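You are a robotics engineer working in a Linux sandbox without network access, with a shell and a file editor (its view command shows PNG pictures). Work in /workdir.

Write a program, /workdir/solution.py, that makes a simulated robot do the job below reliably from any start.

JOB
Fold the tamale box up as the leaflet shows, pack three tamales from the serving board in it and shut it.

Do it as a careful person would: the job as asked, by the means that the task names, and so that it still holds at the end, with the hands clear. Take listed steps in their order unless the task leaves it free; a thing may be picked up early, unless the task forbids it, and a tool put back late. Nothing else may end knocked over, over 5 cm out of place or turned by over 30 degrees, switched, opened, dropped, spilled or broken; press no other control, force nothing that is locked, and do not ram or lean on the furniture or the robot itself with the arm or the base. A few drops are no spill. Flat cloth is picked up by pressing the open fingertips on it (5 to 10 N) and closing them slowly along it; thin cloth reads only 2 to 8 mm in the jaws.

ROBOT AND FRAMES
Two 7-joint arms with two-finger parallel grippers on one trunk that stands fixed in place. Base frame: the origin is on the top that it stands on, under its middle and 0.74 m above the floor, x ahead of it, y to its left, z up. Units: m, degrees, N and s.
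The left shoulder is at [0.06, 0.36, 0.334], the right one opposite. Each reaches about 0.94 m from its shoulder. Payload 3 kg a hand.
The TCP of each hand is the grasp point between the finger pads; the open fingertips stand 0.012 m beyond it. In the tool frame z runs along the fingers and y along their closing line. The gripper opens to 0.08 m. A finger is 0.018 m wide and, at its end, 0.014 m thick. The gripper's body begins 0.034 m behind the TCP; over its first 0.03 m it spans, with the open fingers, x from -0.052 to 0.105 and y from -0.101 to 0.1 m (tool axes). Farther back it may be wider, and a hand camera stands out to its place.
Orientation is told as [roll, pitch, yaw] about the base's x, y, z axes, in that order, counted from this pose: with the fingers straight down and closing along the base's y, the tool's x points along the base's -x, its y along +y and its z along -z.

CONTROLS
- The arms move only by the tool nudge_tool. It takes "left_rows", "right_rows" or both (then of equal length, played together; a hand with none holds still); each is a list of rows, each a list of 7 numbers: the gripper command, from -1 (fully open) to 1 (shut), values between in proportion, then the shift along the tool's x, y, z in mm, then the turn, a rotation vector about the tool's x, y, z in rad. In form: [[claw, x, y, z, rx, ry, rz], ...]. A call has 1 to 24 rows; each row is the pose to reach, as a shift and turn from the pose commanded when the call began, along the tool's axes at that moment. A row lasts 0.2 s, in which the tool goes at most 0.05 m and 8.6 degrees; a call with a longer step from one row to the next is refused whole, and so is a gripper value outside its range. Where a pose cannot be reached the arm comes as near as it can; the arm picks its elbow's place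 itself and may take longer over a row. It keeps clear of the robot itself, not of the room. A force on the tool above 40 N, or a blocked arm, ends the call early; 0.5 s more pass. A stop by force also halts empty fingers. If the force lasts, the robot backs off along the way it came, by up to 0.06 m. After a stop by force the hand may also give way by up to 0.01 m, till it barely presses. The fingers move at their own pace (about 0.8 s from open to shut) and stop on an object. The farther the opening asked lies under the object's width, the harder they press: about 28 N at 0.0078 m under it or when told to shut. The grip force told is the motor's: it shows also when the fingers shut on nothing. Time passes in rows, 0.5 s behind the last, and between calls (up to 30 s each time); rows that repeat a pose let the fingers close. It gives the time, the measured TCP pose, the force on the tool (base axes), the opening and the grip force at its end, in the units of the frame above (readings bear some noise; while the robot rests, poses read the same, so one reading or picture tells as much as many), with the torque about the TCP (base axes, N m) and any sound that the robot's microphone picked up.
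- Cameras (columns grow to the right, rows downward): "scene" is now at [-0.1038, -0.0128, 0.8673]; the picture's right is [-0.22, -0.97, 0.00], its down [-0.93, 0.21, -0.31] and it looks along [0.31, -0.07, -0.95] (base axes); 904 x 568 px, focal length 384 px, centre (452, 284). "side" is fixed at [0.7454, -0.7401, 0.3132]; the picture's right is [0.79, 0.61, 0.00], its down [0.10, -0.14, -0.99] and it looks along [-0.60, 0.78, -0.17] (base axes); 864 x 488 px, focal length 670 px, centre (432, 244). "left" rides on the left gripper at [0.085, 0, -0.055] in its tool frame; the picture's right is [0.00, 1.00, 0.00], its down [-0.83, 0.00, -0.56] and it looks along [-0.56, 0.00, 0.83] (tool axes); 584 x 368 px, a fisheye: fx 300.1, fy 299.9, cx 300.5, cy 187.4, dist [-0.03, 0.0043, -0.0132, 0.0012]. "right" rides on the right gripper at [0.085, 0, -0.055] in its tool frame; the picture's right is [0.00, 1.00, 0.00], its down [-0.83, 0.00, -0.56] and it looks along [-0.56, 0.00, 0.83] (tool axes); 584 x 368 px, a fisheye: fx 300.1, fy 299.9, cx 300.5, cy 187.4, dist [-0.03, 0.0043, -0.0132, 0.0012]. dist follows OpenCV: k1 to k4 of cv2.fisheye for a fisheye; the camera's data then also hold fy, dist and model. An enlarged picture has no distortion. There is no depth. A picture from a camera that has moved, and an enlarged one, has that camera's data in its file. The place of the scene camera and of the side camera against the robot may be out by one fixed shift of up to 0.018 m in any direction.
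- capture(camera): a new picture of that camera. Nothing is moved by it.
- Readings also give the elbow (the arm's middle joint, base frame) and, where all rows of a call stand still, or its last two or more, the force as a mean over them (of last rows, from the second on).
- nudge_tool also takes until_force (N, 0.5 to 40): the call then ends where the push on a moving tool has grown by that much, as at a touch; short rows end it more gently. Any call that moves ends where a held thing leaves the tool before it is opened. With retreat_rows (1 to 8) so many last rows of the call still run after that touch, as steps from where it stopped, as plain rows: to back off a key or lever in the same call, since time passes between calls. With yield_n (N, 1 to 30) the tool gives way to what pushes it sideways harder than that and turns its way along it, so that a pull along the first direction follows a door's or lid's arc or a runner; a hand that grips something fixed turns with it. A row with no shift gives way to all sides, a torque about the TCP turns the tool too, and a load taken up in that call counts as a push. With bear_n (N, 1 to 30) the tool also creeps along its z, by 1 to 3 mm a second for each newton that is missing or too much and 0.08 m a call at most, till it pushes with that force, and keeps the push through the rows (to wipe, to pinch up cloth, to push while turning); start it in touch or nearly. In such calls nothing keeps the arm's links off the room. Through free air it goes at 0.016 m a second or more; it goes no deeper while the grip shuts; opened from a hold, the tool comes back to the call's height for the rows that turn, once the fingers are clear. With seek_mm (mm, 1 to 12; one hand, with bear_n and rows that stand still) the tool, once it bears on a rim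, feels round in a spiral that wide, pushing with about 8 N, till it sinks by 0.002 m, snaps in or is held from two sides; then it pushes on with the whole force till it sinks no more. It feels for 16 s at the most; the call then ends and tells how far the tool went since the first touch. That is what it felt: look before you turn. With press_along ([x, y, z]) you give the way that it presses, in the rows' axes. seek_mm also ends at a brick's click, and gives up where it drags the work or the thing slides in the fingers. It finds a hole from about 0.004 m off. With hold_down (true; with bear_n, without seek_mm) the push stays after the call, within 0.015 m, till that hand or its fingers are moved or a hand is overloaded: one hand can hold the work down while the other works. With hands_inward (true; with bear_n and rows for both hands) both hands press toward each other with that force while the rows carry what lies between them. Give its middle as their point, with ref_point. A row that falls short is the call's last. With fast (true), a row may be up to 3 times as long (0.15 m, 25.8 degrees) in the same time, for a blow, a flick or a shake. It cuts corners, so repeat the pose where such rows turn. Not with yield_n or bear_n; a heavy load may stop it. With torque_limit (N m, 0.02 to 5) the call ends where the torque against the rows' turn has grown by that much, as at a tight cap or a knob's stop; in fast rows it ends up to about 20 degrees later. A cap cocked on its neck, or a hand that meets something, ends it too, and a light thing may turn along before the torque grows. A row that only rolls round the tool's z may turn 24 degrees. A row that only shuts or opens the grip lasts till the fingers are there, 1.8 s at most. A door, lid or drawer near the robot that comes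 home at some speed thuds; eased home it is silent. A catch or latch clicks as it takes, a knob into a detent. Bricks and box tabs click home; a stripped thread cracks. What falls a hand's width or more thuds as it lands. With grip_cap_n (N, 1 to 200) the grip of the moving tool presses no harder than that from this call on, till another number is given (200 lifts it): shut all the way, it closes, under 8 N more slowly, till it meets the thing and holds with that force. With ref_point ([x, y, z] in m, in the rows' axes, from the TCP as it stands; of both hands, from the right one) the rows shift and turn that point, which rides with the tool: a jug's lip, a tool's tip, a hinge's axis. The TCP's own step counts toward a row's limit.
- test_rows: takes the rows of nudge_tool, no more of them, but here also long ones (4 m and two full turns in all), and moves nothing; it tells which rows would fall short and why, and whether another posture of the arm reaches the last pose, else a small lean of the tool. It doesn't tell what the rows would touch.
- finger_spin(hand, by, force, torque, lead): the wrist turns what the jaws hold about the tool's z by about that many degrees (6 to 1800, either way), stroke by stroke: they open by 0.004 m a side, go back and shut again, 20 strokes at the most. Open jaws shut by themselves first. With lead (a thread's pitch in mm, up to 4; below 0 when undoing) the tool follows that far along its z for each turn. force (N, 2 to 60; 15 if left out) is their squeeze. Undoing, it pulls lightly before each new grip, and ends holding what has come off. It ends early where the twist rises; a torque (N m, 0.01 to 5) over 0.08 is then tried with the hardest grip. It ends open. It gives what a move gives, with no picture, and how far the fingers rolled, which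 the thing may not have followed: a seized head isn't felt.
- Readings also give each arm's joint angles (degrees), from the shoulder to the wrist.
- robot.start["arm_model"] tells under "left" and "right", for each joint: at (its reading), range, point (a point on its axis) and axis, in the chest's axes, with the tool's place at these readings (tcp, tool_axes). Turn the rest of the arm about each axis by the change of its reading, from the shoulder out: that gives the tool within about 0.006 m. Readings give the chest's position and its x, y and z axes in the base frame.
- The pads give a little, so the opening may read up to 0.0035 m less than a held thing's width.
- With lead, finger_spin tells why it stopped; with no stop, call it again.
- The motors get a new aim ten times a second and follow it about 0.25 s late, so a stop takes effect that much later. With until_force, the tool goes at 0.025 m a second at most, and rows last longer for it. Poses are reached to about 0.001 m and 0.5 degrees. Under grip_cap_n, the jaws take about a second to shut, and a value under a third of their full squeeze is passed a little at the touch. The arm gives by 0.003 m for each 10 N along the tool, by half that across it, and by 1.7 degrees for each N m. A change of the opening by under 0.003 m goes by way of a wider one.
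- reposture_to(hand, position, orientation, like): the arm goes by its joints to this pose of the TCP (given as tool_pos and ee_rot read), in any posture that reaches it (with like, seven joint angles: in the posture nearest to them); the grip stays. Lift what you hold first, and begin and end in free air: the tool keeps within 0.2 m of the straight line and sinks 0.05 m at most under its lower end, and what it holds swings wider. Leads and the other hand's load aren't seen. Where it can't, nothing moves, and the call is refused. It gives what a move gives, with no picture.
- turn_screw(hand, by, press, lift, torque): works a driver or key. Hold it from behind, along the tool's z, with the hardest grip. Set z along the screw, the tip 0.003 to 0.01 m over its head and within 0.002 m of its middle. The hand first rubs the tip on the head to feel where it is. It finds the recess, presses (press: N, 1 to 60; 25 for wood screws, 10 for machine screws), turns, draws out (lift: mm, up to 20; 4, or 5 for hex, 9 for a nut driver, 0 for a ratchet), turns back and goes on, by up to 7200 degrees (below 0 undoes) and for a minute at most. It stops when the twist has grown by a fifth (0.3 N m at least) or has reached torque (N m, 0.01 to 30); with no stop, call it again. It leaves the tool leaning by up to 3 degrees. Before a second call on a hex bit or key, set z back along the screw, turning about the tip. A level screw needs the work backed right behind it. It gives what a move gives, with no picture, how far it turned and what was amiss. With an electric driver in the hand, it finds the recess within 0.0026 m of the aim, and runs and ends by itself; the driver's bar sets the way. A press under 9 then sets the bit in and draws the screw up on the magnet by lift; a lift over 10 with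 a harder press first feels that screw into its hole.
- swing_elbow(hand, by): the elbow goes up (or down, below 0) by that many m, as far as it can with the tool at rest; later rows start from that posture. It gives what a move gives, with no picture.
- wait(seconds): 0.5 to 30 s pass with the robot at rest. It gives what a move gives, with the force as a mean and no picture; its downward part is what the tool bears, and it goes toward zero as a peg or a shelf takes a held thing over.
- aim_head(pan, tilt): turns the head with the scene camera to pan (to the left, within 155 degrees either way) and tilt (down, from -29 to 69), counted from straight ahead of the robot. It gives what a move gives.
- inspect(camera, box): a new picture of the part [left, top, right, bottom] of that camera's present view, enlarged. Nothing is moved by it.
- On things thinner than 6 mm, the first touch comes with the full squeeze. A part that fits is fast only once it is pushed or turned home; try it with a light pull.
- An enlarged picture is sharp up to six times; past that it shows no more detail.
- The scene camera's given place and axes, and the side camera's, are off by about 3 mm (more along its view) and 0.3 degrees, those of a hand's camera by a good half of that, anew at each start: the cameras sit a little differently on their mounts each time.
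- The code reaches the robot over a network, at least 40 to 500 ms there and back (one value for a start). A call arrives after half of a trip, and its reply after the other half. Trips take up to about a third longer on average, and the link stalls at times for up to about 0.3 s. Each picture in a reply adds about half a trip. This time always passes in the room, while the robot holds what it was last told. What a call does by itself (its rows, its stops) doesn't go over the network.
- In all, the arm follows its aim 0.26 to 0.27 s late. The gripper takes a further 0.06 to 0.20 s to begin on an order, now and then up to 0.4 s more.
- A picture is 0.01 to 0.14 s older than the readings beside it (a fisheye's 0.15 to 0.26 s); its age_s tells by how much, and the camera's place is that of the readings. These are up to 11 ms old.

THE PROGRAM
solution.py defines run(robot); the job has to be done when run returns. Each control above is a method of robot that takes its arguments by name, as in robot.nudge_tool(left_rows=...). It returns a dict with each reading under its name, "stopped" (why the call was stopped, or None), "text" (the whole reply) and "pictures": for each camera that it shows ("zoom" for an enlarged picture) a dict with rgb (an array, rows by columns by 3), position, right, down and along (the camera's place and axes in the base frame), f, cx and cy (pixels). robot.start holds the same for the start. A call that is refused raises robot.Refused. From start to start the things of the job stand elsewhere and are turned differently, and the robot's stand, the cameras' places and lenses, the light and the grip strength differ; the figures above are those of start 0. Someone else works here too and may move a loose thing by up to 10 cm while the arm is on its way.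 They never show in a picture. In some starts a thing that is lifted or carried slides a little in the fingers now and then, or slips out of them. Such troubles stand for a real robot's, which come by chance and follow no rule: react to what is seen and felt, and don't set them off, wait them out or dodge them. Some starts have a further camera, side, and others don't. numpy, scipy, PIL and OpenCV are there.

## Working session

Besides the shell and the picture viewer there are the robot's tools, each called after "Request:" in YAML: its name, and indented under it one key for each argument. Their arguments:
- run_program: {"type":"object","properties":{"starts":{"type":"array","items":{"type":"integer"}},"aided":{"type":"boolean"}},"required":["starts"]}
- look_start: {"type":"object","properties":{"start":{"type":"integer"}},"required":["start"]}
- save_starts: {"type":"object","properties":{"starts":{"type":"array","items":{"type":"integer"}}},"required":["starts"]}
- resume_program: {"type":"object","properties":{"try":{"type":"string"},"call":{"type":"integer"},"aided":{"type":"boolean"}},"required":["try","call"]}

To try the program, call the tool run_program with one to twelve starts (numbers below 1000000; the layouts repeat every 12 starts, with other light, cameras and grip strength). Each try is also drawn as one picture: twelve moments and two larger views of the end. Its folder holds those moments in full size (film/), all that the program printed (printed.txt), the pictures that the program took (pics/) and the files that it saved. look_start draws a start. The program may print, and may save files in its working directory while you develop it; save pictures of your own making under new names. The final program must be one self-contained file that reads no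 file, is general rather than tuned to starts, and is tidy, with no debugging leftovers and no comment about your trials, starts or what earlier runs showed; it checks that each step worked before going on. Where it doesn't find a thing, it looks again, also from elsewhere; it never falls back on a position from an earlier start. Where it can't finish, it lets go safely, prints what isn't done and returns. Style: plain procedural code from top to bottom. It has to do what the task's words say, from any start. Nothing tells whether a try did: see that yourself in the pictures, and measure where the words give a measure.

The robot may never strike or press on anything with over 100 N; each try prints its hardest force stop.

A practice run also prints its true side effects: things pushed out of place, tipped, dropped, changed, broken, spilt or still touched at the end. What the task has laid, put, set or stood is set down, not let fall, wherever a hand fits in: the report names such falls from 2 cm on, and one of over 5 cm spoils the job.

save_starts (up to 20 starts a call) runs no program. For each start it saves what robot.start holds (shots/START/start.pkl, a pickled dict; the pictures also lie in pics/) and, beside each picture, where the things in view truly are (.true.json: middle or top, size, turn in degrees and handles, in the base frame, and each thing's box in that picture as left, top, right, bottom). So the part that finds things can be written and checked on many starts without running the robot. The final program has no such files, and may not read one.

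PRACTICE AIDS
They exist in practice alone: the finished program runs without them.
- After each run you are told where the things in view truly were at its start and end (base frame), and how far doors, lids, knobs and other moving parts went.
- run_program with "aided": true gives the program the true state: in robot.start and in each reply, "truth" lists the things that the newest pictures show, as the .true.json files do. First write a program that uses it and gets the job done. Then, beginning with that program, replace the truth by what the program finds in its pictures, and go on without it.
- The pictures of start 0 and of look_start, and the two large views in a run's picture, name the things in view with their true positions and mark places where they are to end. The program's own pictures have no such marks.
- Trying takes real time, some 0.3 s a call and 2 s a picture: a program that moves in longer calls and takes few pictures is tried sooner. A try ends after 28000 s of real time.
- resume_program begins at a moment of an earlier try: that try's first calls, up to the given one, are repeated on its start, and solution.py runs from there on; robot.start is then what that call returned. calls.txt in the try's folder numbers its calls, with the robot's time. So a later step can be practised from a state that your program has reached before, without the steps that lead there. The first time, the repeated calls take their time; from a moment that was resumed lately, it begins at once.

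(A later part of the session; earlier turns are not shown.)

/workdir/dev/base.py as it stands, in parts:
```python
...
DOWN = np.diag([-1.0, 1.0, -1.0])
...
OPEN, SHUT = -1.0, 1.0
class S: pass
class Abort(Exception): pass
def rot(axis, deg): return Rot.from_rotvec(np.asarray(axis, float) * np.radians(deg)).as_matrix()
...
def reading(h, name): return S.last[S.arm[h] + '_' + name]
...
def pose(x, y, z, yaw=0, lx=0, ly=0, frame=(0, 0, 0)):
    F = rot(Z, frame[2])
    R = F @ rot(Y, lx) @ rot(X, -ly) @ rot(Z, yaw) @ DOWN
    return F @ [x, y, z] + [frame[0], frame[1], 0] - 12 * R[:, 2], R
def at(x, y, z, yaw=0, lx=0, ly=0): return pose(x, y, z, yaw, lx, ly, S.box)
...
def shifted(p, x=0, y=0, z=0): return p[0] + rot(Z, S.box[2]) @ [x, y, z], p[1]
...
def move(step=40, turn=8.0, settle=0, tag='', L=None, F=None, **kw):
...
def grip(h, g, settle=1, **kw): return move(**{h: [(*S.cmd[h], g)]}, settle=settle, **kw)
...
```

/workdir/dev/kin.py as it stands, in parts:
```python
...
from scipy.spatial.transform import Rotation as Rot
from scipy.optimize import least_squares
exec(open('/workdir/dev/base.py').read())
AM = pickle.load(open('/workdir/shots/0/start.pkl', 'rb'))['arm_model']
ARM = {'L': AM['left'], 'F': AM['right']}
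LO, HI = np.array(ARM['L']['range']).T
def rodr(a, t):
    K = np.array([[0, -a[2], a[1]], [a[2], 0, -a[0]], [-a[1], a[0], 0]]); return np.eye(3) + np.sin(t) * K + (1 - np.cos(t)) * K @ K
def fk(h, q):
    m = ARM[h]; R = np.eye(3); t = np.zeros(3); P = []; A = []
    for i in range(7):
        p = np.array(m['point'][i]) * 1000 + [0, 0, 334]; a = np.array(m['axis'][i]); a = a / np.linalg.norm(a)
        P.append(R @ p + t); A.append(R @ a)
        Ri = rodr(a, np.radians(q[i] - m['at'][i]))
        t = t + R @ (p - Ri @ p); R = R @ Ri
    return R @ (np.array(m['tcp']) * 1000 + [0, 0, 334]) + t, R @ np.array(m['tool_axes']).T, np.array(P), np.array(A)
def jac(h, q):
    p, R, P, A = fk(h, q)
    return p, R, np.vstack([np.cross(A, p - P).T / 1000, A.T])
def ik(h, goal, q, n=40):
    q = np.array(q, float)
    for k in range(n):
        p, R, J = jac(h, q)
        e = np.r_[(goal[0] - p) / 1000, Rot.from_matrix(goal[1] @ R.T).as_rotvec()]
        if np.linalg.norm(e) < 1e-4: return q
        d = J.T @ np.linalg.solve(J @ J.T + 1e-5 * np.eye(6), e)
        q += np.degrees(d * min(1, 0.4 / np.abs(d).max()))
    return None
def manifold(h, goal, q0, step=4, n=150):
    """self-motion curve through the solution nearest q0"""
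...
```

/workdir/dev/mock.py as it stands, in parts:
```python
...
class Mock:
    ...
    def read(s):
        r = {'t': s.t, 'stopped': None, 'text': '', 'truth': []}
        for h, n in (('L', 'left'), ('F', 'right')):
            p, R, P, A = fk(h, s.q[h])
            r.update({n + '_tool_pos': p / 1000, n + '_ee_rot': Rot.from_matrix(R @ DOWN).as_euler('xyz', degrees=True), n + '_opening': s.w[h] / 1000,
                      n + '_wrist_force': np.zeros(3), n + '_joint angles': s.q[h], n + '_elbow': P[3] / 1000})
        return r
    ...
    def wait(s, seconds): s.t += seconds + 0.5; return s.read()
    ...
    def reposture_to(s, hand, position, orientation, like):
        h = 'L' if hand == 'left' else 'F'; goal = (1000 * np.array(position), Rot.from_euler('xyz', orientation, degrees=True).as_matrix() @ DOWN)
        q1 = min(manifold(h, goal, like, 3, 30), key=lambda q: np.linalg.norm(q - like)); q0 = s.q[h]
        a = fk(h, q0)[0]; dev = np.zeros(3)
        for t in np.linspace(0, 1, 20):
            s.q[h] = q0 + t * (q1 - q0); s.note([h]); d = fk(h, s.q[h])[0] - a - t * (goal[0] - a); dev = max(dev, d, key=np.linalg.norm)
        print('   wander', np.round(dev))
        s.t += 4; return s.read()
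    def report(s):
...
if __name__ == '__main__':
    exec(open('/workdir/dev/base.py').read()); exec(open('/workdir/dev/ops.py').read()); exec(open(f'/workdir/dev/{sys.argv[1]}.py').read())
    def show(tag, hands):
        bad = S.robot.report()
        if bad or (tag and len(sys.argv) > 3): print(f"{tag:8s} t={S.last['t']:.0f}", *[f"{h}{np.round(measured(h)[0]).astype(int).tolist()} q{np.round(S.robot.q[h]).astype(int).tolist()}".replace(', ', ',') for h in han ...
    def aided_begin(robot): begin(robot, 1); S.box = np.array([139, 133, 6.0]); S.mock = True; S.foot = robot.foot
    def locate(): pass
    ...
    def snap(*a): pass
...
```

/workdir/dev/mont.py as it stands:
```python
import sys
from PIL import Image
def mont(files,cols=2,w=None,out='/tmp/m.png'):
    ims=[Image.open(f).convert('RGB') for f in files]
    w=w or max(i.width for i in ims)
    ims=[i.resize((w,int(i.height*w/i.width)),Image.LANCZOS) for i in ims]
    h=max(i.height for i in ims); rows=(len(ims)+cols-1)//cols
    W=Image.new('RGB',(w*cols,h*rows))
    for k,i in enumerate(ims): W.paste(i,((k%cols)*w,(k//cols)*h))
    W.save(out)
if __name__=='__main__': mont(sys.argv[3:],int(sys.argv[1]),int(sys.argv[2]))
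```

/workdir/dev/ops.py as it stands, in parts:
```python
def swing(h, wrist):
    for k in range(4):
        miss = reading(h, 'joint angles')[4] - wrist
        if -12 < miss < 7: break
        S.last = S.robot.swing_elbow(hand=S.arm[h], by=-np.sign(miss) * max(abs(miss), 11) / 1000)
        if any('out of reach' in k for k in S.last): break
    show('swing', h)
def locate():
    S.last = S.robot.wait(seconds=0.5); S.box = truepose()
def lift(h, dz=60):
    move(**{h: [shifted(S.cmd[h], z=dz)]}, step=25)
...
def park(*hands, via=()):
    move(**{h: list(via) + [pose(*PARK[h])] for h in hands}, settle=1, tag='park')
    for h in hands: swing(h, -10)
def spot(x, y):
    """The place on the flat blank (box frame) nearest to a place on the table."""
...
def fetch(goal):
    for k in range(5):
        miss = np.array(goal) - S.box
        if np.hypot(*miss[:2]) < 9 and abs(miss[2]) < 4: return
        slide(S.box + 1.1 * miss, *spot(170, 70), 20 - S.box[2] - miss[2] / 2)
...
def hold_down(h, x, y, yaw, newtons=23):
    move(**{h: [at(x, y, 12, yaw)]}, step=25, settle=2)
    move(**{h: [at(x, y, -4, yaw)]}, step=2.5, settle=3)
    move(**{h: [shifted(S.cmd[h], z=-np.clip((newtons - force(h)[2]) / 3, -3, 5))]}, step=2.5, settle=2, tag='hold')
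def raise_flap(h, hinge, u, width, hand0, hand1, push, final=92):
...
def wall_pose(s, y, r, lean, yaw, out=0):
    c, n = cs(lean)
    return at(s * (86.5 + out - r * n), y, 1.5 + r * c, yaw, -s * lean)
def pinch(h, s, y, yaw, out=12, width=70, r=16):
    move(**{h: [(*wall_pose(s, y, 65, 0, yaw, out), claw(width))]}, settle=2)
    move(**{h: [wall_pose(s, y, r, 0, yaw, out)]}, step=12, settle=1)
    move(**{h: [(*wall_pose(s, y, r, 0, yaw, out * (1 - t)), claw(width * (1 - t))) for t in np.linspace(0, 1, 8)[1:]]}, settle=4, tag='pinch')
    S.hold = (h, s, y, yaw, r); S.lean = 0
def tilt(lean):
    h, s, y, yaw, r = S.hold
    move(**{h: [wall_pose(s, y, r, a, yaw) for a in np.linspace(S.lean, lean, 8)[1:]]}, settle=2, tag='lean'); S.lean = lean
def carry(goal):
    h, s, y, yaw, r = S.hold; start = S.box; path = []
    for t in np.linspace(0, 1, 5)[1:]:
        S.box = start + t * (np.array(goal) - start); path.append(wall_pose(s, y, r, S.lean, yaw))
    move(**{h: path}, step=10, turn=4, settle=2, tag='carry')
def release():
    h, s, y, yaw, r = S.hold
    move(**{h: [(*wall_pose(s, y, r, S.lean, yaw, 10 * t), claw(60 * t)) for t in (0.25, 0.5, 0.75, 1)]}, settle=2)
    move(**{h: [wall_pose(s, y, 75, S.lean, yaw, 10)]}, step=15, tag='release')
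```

View /workdir/shots/7/pics/000_scene.png

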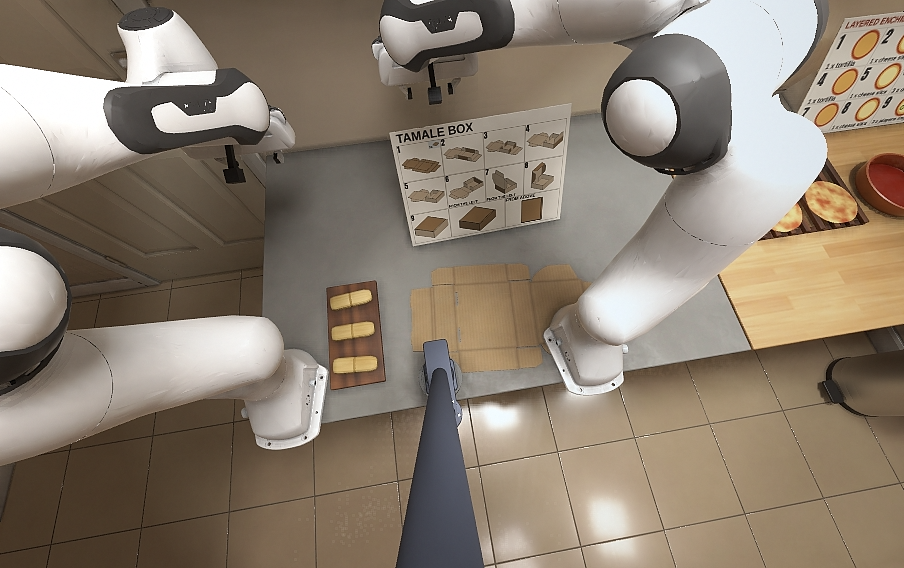

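```bash
cd /workdir; export OMP_NUM_THREADS=1; python3 - <<'E'
s=open('dev/ops.py').read()
s=s.replace("    for h in hands: swing(h, -10)\n","")
open('dev/ops.py','w').write(s)
E
time python3 dev/mock.py e24 350 v | cut -c1-200 | grep -v "^arc[5-8]\|^push\|^land"
```

```text
park     t=4 L[350,170,332] q[32,-36,1,153,1,63,-27] F[330,-170,232] q[24,-31,12,165,9,46,-16]  
swing    t=8 F[170,70,92] q[20,19,50,146,-35,26,80]  
press    t=13 F[170,70,12] q[36,32,30,141,-54,19,97]  
slide    t=16 F[203,53,12] q[31,31,30,142,-55,19,88]  
swing    t=21 F[146,107,62] q[27,30,46,138,-49,29,89]  
hold     t=27 F[112,100,3] q[39,38,36,136,-60,24,102]  
come     t=31 L[325,148,92] q[27,2,10,159,21,31,28]  
swing    t=32 L[325,148,92] q[-58,32,80,158,-41,37,71]  
arc45    t=47 L[291,142,47] q[-35,25,59,162,-53,21,85] !! arms=41(hand/hand)
arc93    t=54 L[254,136,62] q[-49,40,70,160,-37,37,70] !! arms=38(hand/l7)
back     t=57 L[279,140,92] q[-58,40,79,158,-33,45,67] !! arms=40(hand/l7)
park     t=61 L[350,170,332] q[-82,65,127,149,-46,85,14]  
park     t=66 F[330,-170,232] q[-88,55,120,161,-51,66,29]  
come     t=68 L[270,88,84] q[-46,45,80,159,-78,45,24]  
swing    t=73 L[270,88,84] q[-33,14,74,163,-45,19,4]  
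pinch    t=80 L[258,86,30] q[-3,23,41,157,-72,16,27]  
lean     t=83 L[246,84,27] q[16,20,39,157,-99,35,69]  
carry    t=86 L[308,105,27] q[10,20,33,154,-105,32,64]  
         t=88 L[318,107,27] q[9,20,32,153,-105,31,63] !! Lleaf=7(hand)
release  t=89 L[293,102,80] q[10,5,37,160,-88,25,52]  
park     t=92 L[350,170,332] q[32,-37,1,153,1,63,-27] !! Llim=4(j4)
come     t=95 F[135,102,82] q[21,29,52,139,-18,32,76] !! arms=31(hand/l7)
swing    t=98 F[135,102,82] q[11,38,60,137,-35,36,88] !! arms=34(hand/l7)
come     t=99 F[83,92,42] q[22,40,53,139,-41,28,96]  
come     t=101 L[309,141,92] q[33,-1,8,163,19,25,-1] !! arms=-1(wrist/l7)
swing    t=103 L[309,141,92] q[121,-37,-98,160,-55,38,51] !! arms=-1(wrist/l7)
hold     t=109 L[290,137,3] q[153,-37,-131,155,-93,27,85]  
arc45    t=123 F[106,96,47] q[23,37,51,139,-43,29,98]  
arc93    t=131 F[143,103,61] q[27,30,46,139,-49,29,103]  
back     t=133 F[119,99,91] q[23,25,54,142,-43,30,102]  
park     t=139 L[350,170,332] q[95,-61,-51,150,-43,82,12] !! arms=44(wrist/l7)
real	0m4.352s
user	0m3.278s
sys	0m0.554s
```

```bash
cd /workdir; export OMP_NUM_THREADS=1; cat > dev/e24.py <<'E'
def sides(foot):
    move(**{h: [(np.r_[S.cmd[h][0][:2], 330], S.cmd[h][1])] for h in 'LF'})
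    park('L', 'F')
    move(L=[pose(330, 90, 230, -30, 15), pose(270, 40, 80, 0, 10)], tag='pre'); swing('L', -40); move(L=[pose(330, 90, 200, 0, 20), pose(380, 160, 260, 0, 20)], tag='aside')
    move(F=[pose(230, -30, 170, 20), pose(170, 70, 80, 20)]); swing('F', -35); locate()
    fetch([min(165, foot - 185), 115, 10])
    move(F=[(*at(-20, -5, 50, 15), OPEN)]); swing('F', -52)
    hold_down('F', -55, -5, 15)
    move(L=[(*at(175, 5, 170, 0, 22), SHUT), at(160, 5, 80, 0, 15)], tag='come'); swing('L', -35)
    raise_flap('L', (86.5, 5), X, 52, (0, 0, 0), (0, 28, 0), 14)
    move(L=[at(170, 5, 170, 0, 22)]); lift('F', 80); move(F=[pose(190, -60, 140, 30)], tag='aside'); locate()
    move(L=[at(130, -45, 130, -45, 10), wall_pose(1, -45, 70, 0, -90, 12)], tag='come'); swing('L', -50)
    pinch('L', 1, -45, -90); tilt(26)
    carry([min(227, foot - 125), 135, 11]); release(); move(L=[at(90, -20, 130, -60, 15), at(140, 0, 190, -35, 20)], tag='aside'); locate()
    move(F=[(*pose(170, 0, 120, 10), SHUT), at(-100, -15, 70, 0, 15)], tag='come'); swing('F', -42); move(F=[at(-153, -15, 30, 0, 15)], tag='come')
    move(L=[(*at(100, -10, 160, -35, 15), OPEN), at(80, -10, 80, -35, 10)], tag='come'); swing('L', -55)
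    hold_down('L', 62, -10, -35)
    raise_flap('F', (-86.5, -15), -X, 52, (0, 15, 0), (0, 0, 0), 14)
    move(F=[at(-130, -15, 75, 0, 10)])
    lift('L', 70); move(L=[at(100, -10, 160, -35, 15), at(140, 0, 190, -35, 20)], tag='aside'); locate()
def main(robot):
    aided_begin(robot); S.allow = 0
    sides(getattr(S, 'foot', 370))
    snap('side')
E
python3 dev/mock.py e24 350 v | cut -c1-200 | grep -v "^arc[5-8]\|^push\|^land"
```

```text
park     t=4 L[350,170,332] q[32,-36,1,153,1,63,-27] F[330,-170,232] q[24,-31,12,165,9,46,-16]  
pre      t=7 L[272,40,92] q[38,6,17,155,15,26,41]  
swing    t=8 L[272,40,92] q[-30,32,74,152,-45,35,83]  
aside    t=10 L[384,160,271] q[-75,48,109,140,-31,79,59]  
swing    t=14 F[170,70,92] q[20,19,50,146,-35,26,80]  
press    t=19 F[170,70,12] q[36,32,30,141,-54,19,97]  
slide    t=23 F[203,53,12] q[31,31,30,142,-55,19,88]  
swing    t=27 F[146,107,62] q[27,30,46,138,-49,29,89]  
hold     t=34 F[112,100,3] q[39,38,36,136,-60,24,102]  
come     t=36 L[325,148,92] q[-59,37,80,157,-46,40,75]  
swing    t=36 L[325,148,92] q[-59,37,80,157,-46,40,75]  
arc45    t=51 L[291,142,47] q[-40,29,62,161,-60,24,90] !! arms=41(hand/hand)
arc93    t=58 L[254,136,62] q[-51,44,71,159,-43,40,74] !! arms=38(hand/l7)
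back     t=61 L[279,140,92] q[-59,44,79,157,-38,47,71] !! arms=40(hand/l7)
aside    t=66 F[190,-60,152] q[-61,30,117,166,-46,38,68]  
come     t=69 L[270,88,84] q[-45,43,80,159,-77,44,24] !! arms=38(hand/hand)
swing    t=73 L[270,88,84] q[-39,24,77,161,-61,27,15] !! arms=43(hand/hand)
pinch    t=80 L[258,86,30] q[-17,31,53,156,-80,24,31]  
lean     t=82 L[246,84,27] q[0,26,53,157,-101,43,67] !! arms=-8(l7/hand)
carry    t=85 L[306,105,27] q[-6,25,48,155,-106,39,61] !! arms=-6(l7/hand)
         t=87 L[316,107,27] q[-6,25,47,154,-107,38,60] !! arms=24(l7/hand) Lleaf=9(hand)
release  t=89 L[291,102,80] q[-10,7,57,161,-89,27,53] !! arms=29(l7/hand)
aside    t=92 L[366,163,201] q[1,-12,27,150,20,59,-11]  
come     t=94 F[133,102,82] q[21,29,52,139,-18,32,76]  
swing    t=97 F[133,102,82] q[11,38,61,137,-35,36,88]  
come     t=98 F[81,92,42] q[22,40,53,139,-41,28,97]  
come     t=100 L[307,141,92] q[6,-1,36,164,21,25,-2] !! arms=-1(wrist/l7)
swing    t=101 L[307,141,92] q[120,-38,-98,160,-57,39,52] !! arms=-1(wrist/l7)
hold     t=108 L[288,137,3] q[152,-38,-130,155,-94,28,85]  
arc45    t=122 F[104,96,47] q[23,37,51,139,-43,29,98]  
arc93    t=129 F[141,103,61] q[27,30,47,139,-49,29,104]  
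back     t=132 F[117,99,91] q[23,25,54,142,-43,30,102]  
aside    t=137 L[366,163,201] q[105,-48,-79,148,-35,66,34]  
```

```bash
cd /workdir; export OMP_NUM_THREADS=1; cat > /tmp/t.py <<'E'
import sys; sys.path.insert(0,'/workdir/dev')
from kin import *
def psi(h,q):
    p,R,P,A=fk(h,q); s,e,w=P[1],P[3],P[5]
    u=(w-s)/np.linalg.norm(w-s); up=Z-u*u[2]; up/=np.linalg.norm(up); side=np.cross(Z,u)*(1 if h=='L' else -1); side/=np.linalg.norm(side)
    return np.degrees(np.arctan2((e-s)@side,(e-s)@up))
for h,q in [('L',[-59,37,80,157,-46,40,75]),('L',[-40,29,62,161,-60,24,90]),('L',[-51,44,71,159,-43,40,74]),('F',[39,38,36,136,-60,24,102]),('F',[27,30,46,138,-49,29,89]),('F',[23,37,51,139,-43,29,98]),('L',[-3,23,41,157,-72,16,27]),('L',[16,20,39,157,-99,35,69]),('L',[-82,65,127,149,-46,85,14])]:
    print(h,q,round(psi(h,q)), np.round(fk(h,q)[2][[1,3,5]]).tolist())
print(AM['left']['at'], AM['right']['at']); print(np.round(AM['left']['point'],3)); print(np.round(AM['left']['axis'],2)); print(np.round(AM['right']['axis'],2))
E
python3 /tmp/t.py; cat dev/opt.py
```

```text
L [-59, 37, 80, 157, -46, 40, 75] 37 [[60.0, 360.0, 334.0], [233.0, 491.0, 578.0], [341.0, 237.0, 298.0]]
L [-40, 29, 62, 161, -60, 24, 90] 27 [[60.0, 360.0, 334.0], [250.0, 424.0, 592.0], [304.0, 236.0, 251.0]]
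L [-51, 44, 71, 159, -43, 40, 74] 43 [[60.0, 360.0, 334.0], [271.0, 497.0, 543.0], [317.0, 230.0, 258.0]]
F [39, 38, 36, 136, -60, 24, 102] 22 [[60.0, -360.0, 334.0], [222.0, -167.0, 542.0], [158.0, 28.0, 207.0]]
F [27, 30, 46, 138, -49, 29, 89] 21 [[60.0, -360.0, 334.0], [218.0, -213.0, 579.0], [182.0, 26.0, 269.0]]
F [23, 37, 51, 139, -43, 29, 98] 29 [[60.0, -360.0, 334.0], [248.0, -210.0, 555.0], [168.0, 21.0, 248.0]]
L [-3, 23, 41, 157, -72, 16, 27] 16 [[60.0, 360.0, 334.0], [243.0, 315.0, 601.0], [283.0, 169.0, 238.0]]
L [16, 20, 39, 157, -99, 35, 69] 13 [[60.0, 360.0, 334.0], [208.0, 264.0, 609.0], [221.0, 112.0, 247.0]]
L [-82, 65, 127, 149, -46, 85, 14] 63 [[60.0, 360.0, 334.0], [162.0, 614.0, 513.0], [329.0, 259.0, 538.0]]
[23.04, 14.96, 5.95, 106.76, -1.8, 58.37, 29.73] [-3.95, -12.28, 0.9, 143.13, 0.25, 49.16, -3.22]
[[0.06  0.36  0.   ]
 [0.06  0.36  0.   ]
 [0.135 0.328 0.305]
 [0.205 0.289 0.284]
 [0.527 0.108 0.153]
 [0.527 0.108 0.153]
 [0.604 0.064 0.046]]
[[ 0.    0.   -1.  ]
 [ 0.39  0.92  0.  ]
 [-0.24  0.1  -0.97]
 [ 0.48  0.88 -0.03]
 [-0.74  0.42  0.52]
 [ 0.5   0.87  0.  ]
 [ 0.    0.    1.  ]]
[[ 0.    0.    1.  ]
 [ 0.07  1.    0.  ]
 [-0.21  0.01  0.98]
 [ 0.05  1.   -0.  ]
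 [ 0.76 -0.04 -0.65]
 [ 0.06  1.    0.  ]
 [-0.    0.   -1.  ]]
"""search of two-arm set-ups: make(v) gives {hand: [poses]}; sL, sF are swings (degrees of self-motion) from the highest elbow"""
import sys; sys.path.insert(0, '/workdir/dev')
from mock import *
exec(open('/workdir/dev/base.py').read()); exec(open('/workdir/dev/ops.py').read())
def wrist_ik(h, goal, phi):
    """posture with the wrist at phi degrees (outward positive) round the tool axis from the shoulder's side"""
    sd = 1 if h == 'L' else -1; p, R = goal; Sh = np.array([60, sd * 360, 334.]); z = R[:, 2]; O = p - 210.4 * z
    d = Sh - O; d -= z * (d @ z); d /= np.linalg.norm(d); d = Rot.from_rotvec(z * np.radians(sd * phi)).apply(d)
    az = np.degrees(np.arctan2(360 - sd * p[1], p[0] - 60)); yaw = np.degrees(np.arctan2(-R[1, 0], -R[0, 0]))
    return O + 88 * d, az, yaw
def posture_at(h, goal, s):
    sd = 1 if h == 'L' else -1; p, R = goal
    az = np.degrees(np.arctan2(360 - sd * p[1], p[0] - 60)); yaw = np.degrees(np.arctan2(-R[1, 0], -R[0, 0]))
    if h == 'L' and yaw > 70: yaw -= 360
    if h == 'F' and yaw < -70: yaw += 360
    q = ik(h, goal, [az, 15, 0, 150, 0, 15, az + sd * yaw], 80)
    if q is None: return None
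    prev = None
    for k in range(int(abs(s) / 10)):
        p, R, P, A = fk(h, q); v = np.linalg.svd(jac(h, q)[2])[2][-1]
        v = v * (np.sign(v[6] - v[4]) * np.sign(s) if prev is None else np.sign(v @ prev)); prev = v
        q = ik(h, goal, q + 10 * v)
        if q is None: return None
    return q
def score(paths, s, foot, w, show=False):
    q = {h: posture_at(h, paths[h][0], s[h]) for h in 'LF'}; worst = {}; q0 = dict(q)
    if q['L'] is None or q['F'] is None: return -999
    for i in range(max(map(len, paths.values()))):
        for h in 'LF':
            if 0 < i < len(paths[h]):
                for t in (0.33, 0.67, 1):
                    q[h] = ik(h, between(paths[h][i - 1], paths[h][i], t), q[h])
                    if q[h] is None: return -999
        for k, v in clear(q, w, foot).items():
            if k not in worst or v[0] < worst[k][0]: worst[k] = v
    m = np.array([(v[0] - LIMIT.get(k, LIMIT.get(k[1:]))) * (2 if 'leaf' in k or 'lim' in k else 1) for k, v in worst.items()])
    if show: print('   ', {h: np.round(q0[h]).astype(int).tolist() for h in 'LF'}, ' '.join(f"{k}={v[0]:.0f}({v[1]})" for k, v in worst.items() if v[0] < 15 + LIMIT.get(k, LIMIT.get(k[1:]))))
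    return -6 * np.log(np.exp(-m / 6).sum())
def search(make, bounds, foot, w, n=700, seed=0, cost=None):
    rng = np.random.default_rng(seed); names = list(bounds); lo, hi = np.array([bounds[k] for k in names], float).T
    def f(x, show=False):
        v = dict(zip(names, x)); r = score(make(v), {'L': v.get('sL', 0), 'F': v.get('sF', 0)}, foot, w, show)
        return r - (cost(v) if cost else 0)
    pop = sorted(((f(x), i, x) for i, x in enumerate(lo + (hi - lo) * rng.random((n // 5, len(lo))))), reverse=True)[:8]
    for k in range(n * 4 // 5):
        a, b, c = (pop[i][2] for i in rng.integers(0, len(pop), 3))
        x = np.clip(pop[0][2] * 0.5 + a * 0.5 + 0.7 * (b - c) + (hi - lo) * rng.normal(0, 0.1 * (1 - k / n), len(lo)) * (rng.random(len(lo)) < 0.5), lo, hi)
        pop = sorted(pop + [(f(x), n + k, x)], reverse=True)[:8]
    print(f'foot {foot} score {pop[0][0]:.0f}', {k: int(round(v)) for k, v in zip(names, pop[0][2])}); f(pop[0][2], True)
def arc(s, y, yaw, l0, l1):
    return [against(np.array([s * (86.5 + out), y, z]), [s * X, Z], yaw, s * (l0 + (l1 - l0) * t)) for out, z, t in ((57, 1, 0), (24, 42, 0.55), (-4, 49, 1))]
def misfit(box, foot, farup=False, nearup=False, front=True):
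    pts = [(82, -186, 0), (87, -128, 0), (126, 184, 0), (126, 243, 0), (82, 265, 0), (65, 310, 0)] if front else [(87, -76, 0), (126, 184, 0), (126, 243, 0), (82, 265, 0), (65, 310, 0)]
    side = lambda up: [(112, -109, 45), (108, -128, 37), (90, -128, 3), (112, 112, 45)] if up else [(127, -128, 0), (138, -109, 0), (138, 112, 0)]
    P = np.array([p for p in pts + side(farup)] + [(-x, y, z) for x, y, z in pts + side(nearup)], float)
    P = P @ rot(Z, box[2]).T + [box[0], box[1], 0]
    leaf = np.minimum(P[:, 0] - 0.5 * P[:, 2] - foot + 8, P[:, 1] + 50).max(); board = np.minimum(-124 - P[:, 1], 295 - P[:, 0]).max()
    return max(leaf, 0) + max(board, 0)
```

```bash
cd /workdir; export OMP_NUM_THREADS=1; python3 - <<'E'
s=open('dev/ops.py').read()
i=s.index('def locate')
s='''from scipy.optimize import least_squares
def chain(h, q):
    """Tool place, tool axes and the points on the joints' axes at these joint angles."""
    m = S.model['left' if h == 'L' else 'right']; R = np.eye(3); t = np.array([0, 0, 334.0]); points = []
    for p, a, d in zip(1000 * np.array(m['point']), m['axis'], q - np.array(m['at'])):
        points.append(R @ p + t); R = R @ rot(a / np.linalg.norm(a), d); t = points[-1] - R @ p
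    return R @ m['tcp'] * 1000 + t, R @ np.array(m['tool_axes']).T, points
def elbow_out(h, points):
    """How far the elbow stands off the upright plane through shoulder and wrist, in degrees, away from the mast."""
    line = points[5] - points[1]; line /= np.linalg.norm(line); arm = points[3] - points[1]
    return np.degrees(np.arctan2(arm @ np.cross(Z, line) * (1 if h == 'L' else -1), arm @ (Z - line * line[2])))
def joints_for(h, goal, out):
    side = 1 if h == 'L' else -1; p, R = goal
    def miss(q):
        a, B, points = chain(h, q)
        return np.r_[a - p, 200 * Rot.from_matrix(B @ R.T).as_rotvec(), elbow_out(h, points) - out]
    azimuth = np.degrees(np.arctan2(360 - side * p[1], p[0] - 60))
    yaw = (side * np.degrees(np.arctan2(-R[1, 0], -R[0, 0])) + 250) % 360 - 250
    return least_squares(miss, [azimuth - 2 * out, 15 + abs(out) / 2, 2 * out, 150, -out, 30, azimuth + yaw + out], xtol=1e-5, max_nfev=60).x
def go(h, goal, out, tag='go'):
    p, R = goal; like = joints_for(h, goal, out)
    S.last = S.robot.reposture_to(hand=S.arm[h], position=list(S.M @ p / 1000), like=list(like),
                                  orientation=list(Rot.from_matrix(S.M @ R @ S.M @ DOWN).as_euler('xyz', degrees=True)))
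    S.cmd[h] = goal; show(tag, h)
    if S.last['stopped']: raise Abort()
    miss = np.abs(like - reading(h, 'joint angles')).max()
    if miss > 8: print('   POSTURE', np.round(like), reading(h, 'joint angles'))
'''+s[i:]
open('dev/ops.py','w').write(s)
s=open('dev/mock.py').read()
s=s.replace("        print('   wander', np.round(dev))\n","        if np.linalg.norm(dev) > 40: print('   wander', np.round(dev))\n")
s=s.replace("q1 = min(manifold(h, goal, like, 3, 30), key=lambda q: np.linalg.norm(q - like))","q1 = ik(h, goal, like)")
open('dev/mock.py','w').write(s)
E
cat > dev/e24.py <<'E'
ASIDE = {'L': (380, 170, 270, -20, 20), 'F': (270, -130, 170, 30, 10)}
def aside(h): go(h, pose(*ASIDE[h]), 30, 'aside')
def sides(foot):
    move(**{h: [(np.r_[S.cmd[h][0][:2], 330], S.cmd[h][1])] for h in 'LF'})
    go('L', pose(400, 170, 330, -20, 20), 30); go('F', pose(300, -130, 300, 30, 10), 30); aside('L')
    go('F', pose(170, 70, 100, 20), 20); locate()
    fetch([min(165, foot - 185), 115, 10])
    grip('F', OPEN, 0); go('F', at(-55, -5, 60, 15), 25)
    hold_down('F', -55, -5, 15)
    grip('L', SHUT, 0); go('L', at(165, 5, 100, 0, 15), 37)
    raise_flap('L', (86.5, 5), X, 52, (0, 0, 0), (0, 28, 0), 14)
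    aside('L'); lift('F', 90); aside('F'); locate()
    go('L', wall_pose(1, -45, 90, 0, -90, 12), 20)
    pinch('L', 1, -45, -90); tilt(26)
    carry([min(227, foot - 125), 135, 11]); release(); aside('L'); locate()
    grip('F', SHUT, 0); go('F', at(-143, -15, 80, 0, 15), 30); move(F=[at(-153, -15, 30, 0, 15)], tag='come')
    grip('L', OPEN, 0); go('L', at(80, -10, 90, -35, 10), 35)
    hold_down('L', 62, -10, -35)
    raise_flap('F', (-86.5, -15), -X, 52, (0, 15, 0), (0, 0, 0), 14)
    move(F=[at(-130, -15, 85, 0, 10)])
    lift('L', 90); aside('L'); locate()
def main(robot):
    aided_begin(robot); S.allow = 0
    sides(getattr(S, 'foot', 370))
    snap('side')
E
time python3 dev/mock.py e24 350 v | cut -c1-200 | grep -v "^arc[5-8]\|^push\|^land"
```

```text
   wander [ -17.   -7. -109.]
go       t=5 L[404,170,341] q[-92,31,124,132,-13,83,23] !! Lleaf=-69(hand)
   wander [ -48.    6. -185.]
go       t=9 F[302,-130,312] q[-98,42,142,152,-18,71,30]  
aside    t=13 L[384,170,281] q[-90,32,120,141,-15,74,25]  
go       t=17 F[170,70,112] q[4,22,66,146,-41,31,85]  
press    t=22 F[170,70,12] q[26,36,40,139,-64,25,103]  
slide    t=26 F[203,53,12] q[21,35,39,140,-64,24,94]  
go       t=32 F[112,101,72] q[23,31,54,140,-53,32,95]  
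hold     t=39 F[112,100,3] q[33,40,41,135,-66,28,104]  
go       t=44 L[330,149,112] q[-64,37,86,157,-43,44,73]  
arc45    t=59 L[291,142,47] q[-39,29,62,161,-60,24,90] !! arms=41(hand/hand)
arc93    t=66 L[254,136,62] q[-51,43,71,159,-42,40,74] !! arms=38(hand/l7)
back     t=69 L[279,140,92] q[-58,44,79,158,-38,47,71] !! arms=38(hand/wrist)
aside    t=73 L[384,170,281] q[-90,32,120,141,-15,74,25] !! arms=43(hand/wrist)
aside    t=79 F[272,-130,182] q[-86,36,123,164,-30,49,37]  
go       t=83 L[270,88,103] q[-50,20,90,163,-50,26,7]  
pinch    t=89 L[258,86,29] q[-8,25,45,157,-75,18,28]  
lean     t=92 L[246,84,27] q[10,21,44,157,-100,38,68]  
carry    t=95 L[306,105,27] q[5,21,38,155,-105,34,63]  
         t=97 L[316,107,27] q[4,22,38,154,-106,34,62] !! Lleaf=9(hand)
release  t=99 L[291,102,80] q[3,5,44,161,-88,25,53]  
   wander [ 26.   0. -64.]
aside    t=103 L[384,170,281] q[-90,32,120,141,-15,74,25] !! Lleaf=10(hand)
go       t=108 F[91,94,92] q[13,34,63,141,-31,33,91]  
come     t=109 F[81,92,42] q[24,39,51,140,-38,27,95]  
go       t=114 L[307,141,102] q[-62,35,86,161,-51,38,48]  
hold     t=121 L[288,137,3] q[-23,35,46,155,-92,24,86]  
arc45    t=135 F[104,96,48] q[25,35,49,139,-40,27,96]  
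arc93    t=142 F[141,103,61] q[29,29,44,139,-47,27,102]  
back     t=145 F[117,99,91] q[26,23,52,142,-40,29,100]  
         t=148 L[288,137,93] q[-61,18,91,166,-54,23,57] !! arms=35(wrist/l7)
aside    t=152 L[384,170,281] q[-90,32,120,141,-15,74,25] !! arms=34(wrist/l7)
real	0m4.362s
user	0m4.095s
sys	0m0.180s
```

```bash
cd /workdir; export OMP_NUM_THREADS=1; python3 - <<'E'
s=open('dev/e24.py').read()
s=s.replace("(380, 170, 270, -20, 20)","(335, 190, 270, -20, 15)")
s=s.replace("""    go('L', pose(400, 170, 330, -20, 20), 30); go('F', pose(300, -130, 300, 30, 10), 30); aside('L')
    go('F', pose(170, 70, 100, 20), 20); locate()""","""    move(F=[pose(330, -260, 300, 30)]); move(L=[pose(330, 20, 300, -20), pose(280, 0, 130, -20)], tag='pre'); go('L', pose(280, 20, 130, -20, 10), 25); aside('L')
    move(F=[pose(250, -60, 200, 20), pose(170, 70, 100, 20)], tag='pre'); go('F', pose(170, 70, 100, 20), 20); locate()""")
s=s.replace("lift('L', 90); aside('L'); locate()","lift('L', 30); move(L=[at(80, -10, 90, -35, 15)]); aside('L'); locate()")
open('dev/e24.py','w').write(s)
E
python3 dev/mock.py e24 350 | cut -c1-200; cat dev/base.py dev/ops.py dev/e24.py > solution.py
```

```text
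   wander [-18.  23. -51.]
push     t=59 L[305,145,13] q[-24,31,45,156,-86,22,113] !! arms=41(hand/hand) Llim=6(j7)
arc45    t=63 L[291,142,47] q[-39,29,62,161,-60,24,90] !! arms=41(hand/hand)
arc57    t=65 L[283,141,54] q[-45,32,67,161,-53,29,83] !! arms=44(hand/l7)
arc69    t=67 L[274,139,59] q[-49,37,70,160,-48,34,78] !! arms=43(hand/l7)
arc81    t=69 L[265,138,62] q[-51,42,71,159,-43,39,74] !! arms=44(hand/l7)
arc93    t=70 L[254,136,62] q[-51,43,71,159,-42,40,74] !! arms=38(hand/l7)
back     t=73 L[279,140,92] q[-58,44,79,158,-38,47,71] !! arms=38(hand/wrist)
aside    t=77 L[338,190,282] q[-106,39,136,152,-17,71,27] !! arms=43(hand/wrist)
         t=101 L[316,107,27] q[4,22,38,154,-106,34,62] !! Lleaf=9(hand)
   wander [  7.  -3. -73.]
```

Request:
run_program:
  starts: [7]
  aided: true

```text
start 7: the program ran to its end; ended at 66 s after 34 calls; force stops 1, the hardest at 40 N; side effects: tamale box is still touched; picture: runs/039_start7/film.png
truly, at the start (base frame, m): tamale box middle [0.139, -0.133, 0.002], turned 174.0 degrees; tamale middle [0.146, 0.195, 0.022], turned -180.0 degrees; tamale box inside top [0.139, -0.135, 0.003], turned 174.0 degrees; tamale middle [0.228, 0.195, 0.022], turned -175.0 degrees; tamale middle [0.064, 0.195, 0.022], turned 175.0 degrees; box leaflet middle [0.466, -0.182, 0.133], turned -87.0 degrees; door lever middle [0.772, 0.612, 0.281], turned to -0.0 degrees (shut 0.0, open 40.0); tamale box left front ear middle [0.261, -0.045, 0.002], turned to -0.0 degrees (shut 90.0, open 0.0); serving board middle [0.146, 0.195, 0.006], turned -90.0 degrees; tamale box left side middle [0.252, -0.144, 0.002], turned to -0.0 degrees (shut 90.0, open 0.0)
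truly, at the end (base frame, m): tamale box middle [0.161, -0.119, 0.002], turned 171.0 degrees; tamale middle [0.146, 0.195, 0.022], turned -180.0 degrees; tamale box inside top [0.161, -0.121, 0.003], turned 171.0 degrees; tamale middle [0.228, 0.195, 0.022], turned -175.0 degrees; tamale middle [0.064, 0.195, 0.022], turned 175.0 degrees; tamale box right side middle [0.049, -0.101, 0.002], turned to 0.2 degrees (shut 90.0, open 0.0); tamale box front wall middle [0.177, -0.019, 0.002], turned to 0.1 degrees (shut 90.0, open 0.0); tamale box right front ear middle [0.065, -0.002, 0.002], turned to 0.0 degrees (shut 90.0, open 0.0); tamale box back wall middle [0.145, -0.218, 0.002], turned to 0.0 degrees (shut 90.0, open 0.0); tamale box right back ear middle [0.034, -0.2, 0.002], turned to 0.1 degrees (shut 90.0, open 0.0); tamale box wall top middle [0.182, 0.01, 0.002], turned to 0.5 degrees (shut 90.0, open 0.0); tamale box left side middle [0.268, -0.136, 0.016], turned to 34.0 degrees (shut 90.0, open 0.0); tamale box inner wall middle [0.186, 0.039, 0.002], turned to -0.0 degrees (shut 90.0, open 0.0); tamale box left front ear middle [0.284, -0.037, 0.016], turned to 0.0 degrees (shut 90.0, open 0.0); tamale box left back ear middle [0.252, -0.235, 0.016], turned to 0.1 degrees (shut 90.0, open 0.0); tamale box lid middle [0.13, -0.313, 0.002], turned to -0.0 degrees (shut 90.0, open 0.0)
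truly, parts that move: door lever turns from 0 (shut) to 40 (open) degrees: -0 at the start, -0 to -0 on the way, -0 at the end; tamale box left front ear turns from 90 (shut) to 0 (open) degrees: -0 at the start, -0 to -0 on the way, 0 at the end; tamale box left side turns from 90 (shut) to 0 (open) degrees: -0 at the start, -0 to 71.3 on the way, 34 at the end; tamale box inner wall turns from 90 (shut) to 0 (open) degrees: -0 at the start, -0 to -0 on the way, -0 at the end; tamale box wall top turns from 90 (shut) to 0 (open) degrees: -0 at the start, -0 to 0.5 on the way, 0.5 at the end; tamale box front wall turns from 90 (shut) to 0 (open) degrees: -0 at the start, -0 to 0.1 on the way, 0.1 at the end; tamale box right front ear turns from 90 (shut) to 0 (open) degrees: -0 at the start, -0 to -0 on the way, 0 at the end; tamale box left back ear turns from 90 (shut) to 0 (open) degrees: 0 at the start, 0 to 0.1 on the way, 0.1 at the end
24.1 -147.6 128.9] e=[-2.3 -0.6 -1.1] f=[0.5 -0.1 1.2] q4,5=152,0  | box=[139.0 133.0 6.0]
go t=9 L=[128.4 -127.2 130.5] e=[-0.1 -0.1 0.5] f=[-0.0 0.7 -0.1] q4,5=150,-26  | box=[139.0 133.0 6.0]
aside t=12 L=[201.1 36.3 270.0] e=[0.2 0.1 0.0] f=[0.7 0.0 -0.4] q4,5=151,-19  | box=[139.0 133.0 6.0]
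pre t=15 F=[24.1 -67.9 100.2] e=[-0.1 -2.0 0.2] f=[0.1 -0.3 -0.7] q4,5=147,-19  | box=[139.0 133.0 6.0]
go t=16 F=[24.2 -66.1 100.3] e=[-0.0 -0.2 0.3] f=[0.0 1.3 -0.2] q4,5=145,-39  | box=[139.0 133.0 6.0]
press t=21 F=[23.8 -65.3 3.2] e=[-0.5 0.6 3.2] f=[-0.8 -2.0 8.8] q4,5=139,-61  | box=[139.0 133.0 6.0]
slide t=25 F=[54.7 -85.9 3.1] e=[-0.9 0.7 3.1] f=[-3.3 1.8 9.2] q4,5=140,-62  | box=[163.0 119.0 9.0]
go t=29 F=[-54.8 -4.7 59.6] e=[0.2 0.3 -0.4] f=[-0.2 -1.2 -0.1] q4,5=139,-49  | box=[163.0 119.0 9.0]
hold t=35 F=[-55.2 -4.0 3.1] e=[-0.2 1.0 8.3] f=[-0.6 -1.2 21.8] q4,5=135,-60  | box=[163.0 119.0 9.0]
go t=38 L=[164.6 5.0 99.8] e=[-0.4 -0.0 -0.2] f=[0.1 0.6 0.0] q4,5=157,-41  | box=[163.0 119.0 9.0]
land t=44 L=[152.7 4.8 0.5] e=[0.2 -0.2 1.5] f=[2.9 0.5 3.6] q4,5=155,-85  | box=[163.0 119.0 9.0]
push t=48 L=[147.6 5.4 1.0] e=[4.8 0.4 0.5] f=[10.5 0.5 -0.3] q4,5=155,-86  | box=[162.0 119.0 9.0]
push t=50 L=[146.4 6.3 0.7] e=[5.2 1.3 0.2] f=[12.8 -0.2 0.2] q4,5=155,-85  | box=[161.0 119.0 9.0]
arc45 t=53 L=[130.9 5.1 37.3] e=[4.9 0.1 2.0] f=[12.0 0.8 7.9] q4,5=161,-56  | Fs=45 box=[161.0 119.0 9.0]
arc57 t=55 L=[121.0 5.3 44.4] e=[3.8 0.3 2.2] f=[7.6 -2.4 6.1] q4,5=161,-49  | Fs=58 box=[161.0 119.0 9.0]
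arc69 t=57 L=[109.2 5.1 48.9] e=[2.3 0.1 1.5] f=[3.7 0.3 3.3] q4,5=160,-44  | Fs=71 box=[161.0 119.0 9.0]
arc81 t=58 L=[95.3 5.5 51.6] e=[-0.5 0.5 0.8] f=[1.6 0.1 -0.4] q4,5=159,-39  | Fs=34 box=[161.0 119.0 9.0]
arc93 t=60 L=[84.4 4.5 51.7] e=[-0.4 -0.5 0.3] f=[0.1 -0.3 -0.9] q4,5=160,-40  | Fs=34 box=[161.0 119.0 9.0]
back t=62 L=[110.7 5.2 80.5] e=[0.8 0.2 -0.9] f=[0.1 -0.2 -0.1] q4,5=158,-35  | Fs=34 box=[161.0 119.0 9.0]
aside t=64 L=[181.9 43.4 269.9] e=[0.3 0.2 -0.1] f=[0.0 0.7 0.0] q4,5=152,-19  | Fs=34 box=[161.0 119.0 9.0]
 t=65 F=[-55.8 -3.7 3.9] e=[-1.4 1.3 -80.9] f=[0.7 0.3 -1.0] q4,5=135,-59 stopped in row 2 (left hand): the force on the tool passed its limit at 40 N (the readings are from after the stop); the commanded pose is now the measured one | Fs=34 box=[161.0 119.0 9.0]
    L q [-103, 41, 132, 151, -19, 72, 29] elbow [82, 535, 609]
    F q [35, 37, 40, 135, -59, 26, 101] elbow [226, -177, 547]
   SNAP Fs=34 box=[161.0 119.0 9.0]
ABORTED
```

```bash
cd /workdir; tail -5 runs/039_start7/calls.txt | cut -c1-400; ls runs/039_start7/film runs/039_start7/pics; python3 dev/mont.py 2 700 runs/039_start7/film/$(ls runs/039_start7/film | tail -1) runs/039_start7/pics/*side.png
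```

```text
30 59.9 s nudge_tool
31 62.1 s nudge_tool
32 64.5 s reposture_to
33 65.4 s nudge_tool
34 65.5 s capture
runs/039_start7/film:
00_0s.png
01_6s.png
02_12s.png
03_17s.png
04_25s.png
05_31s.png
06_42s.png
07_48s.png
08_53s.png
09_60s.png
10_65s.png
11_66s.png

runs/039_start7/pics:
000_left.json
000_left.png
000_right.json
000_right.png
000_scene.json
000_scene.png
000_side.json
000_side.png
045_side.json
045_side.png
```

View /tmp/m.png

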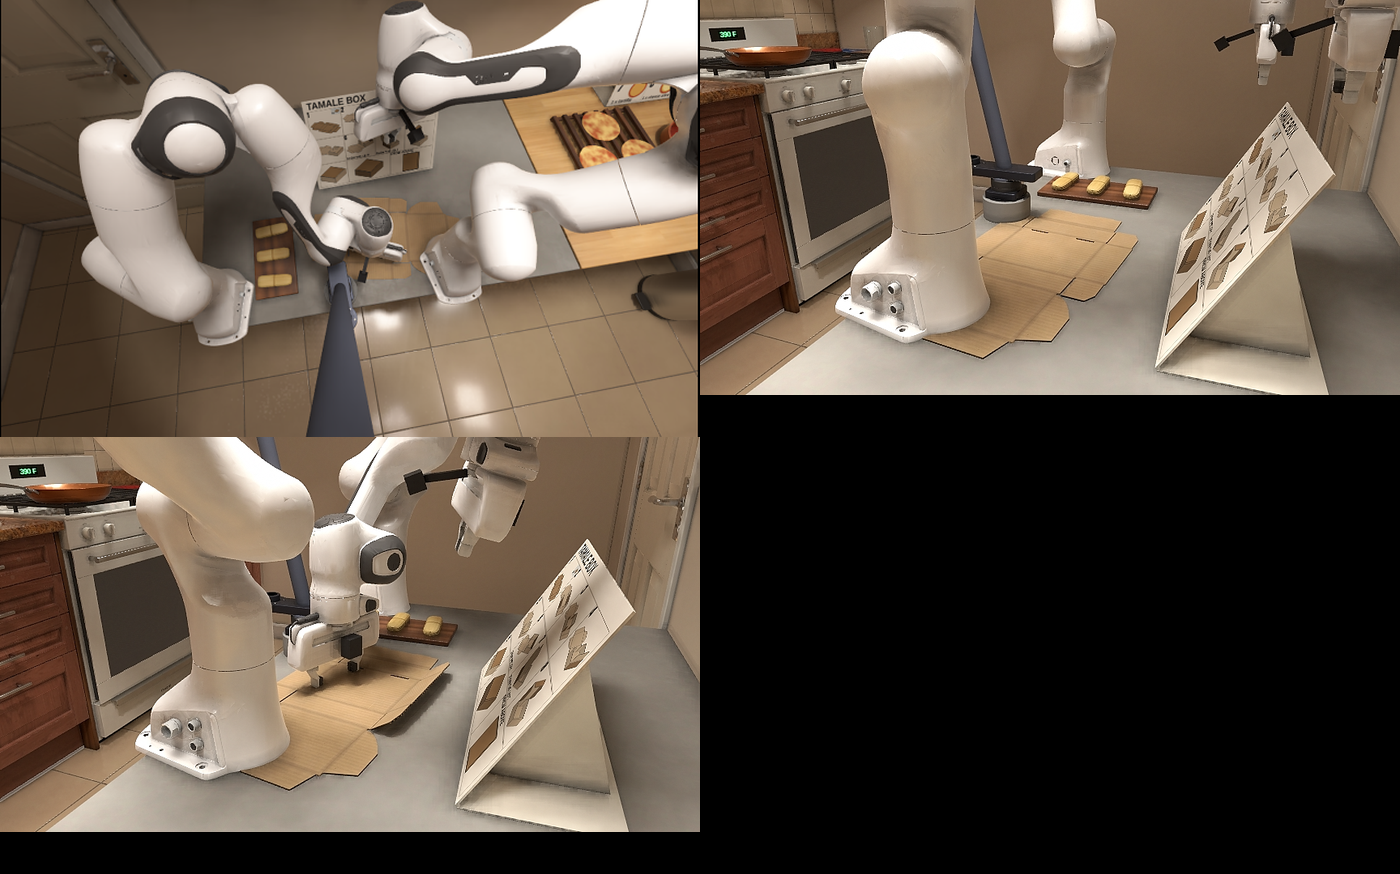

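```bash
cd /workdir; cat > dev/e26.py <<'E'
def main(robot):
    aided_begin(robot); S.allow = 3; S.grip['F'] = OPEN
    S.last = robot.wait(seconds=0.5); show('now', 'F')
    for k in range(4): move(F=[shifted(S.cmd['F'], z=3)], tag='up')
    for k in range(3): move(F=[shifted(S.cmd['F'], z=20)], step=25, tag='up')
E
cat dev/base.py dev/ops.py dev/e26.py > solution.py
```

```text
(no output)
```

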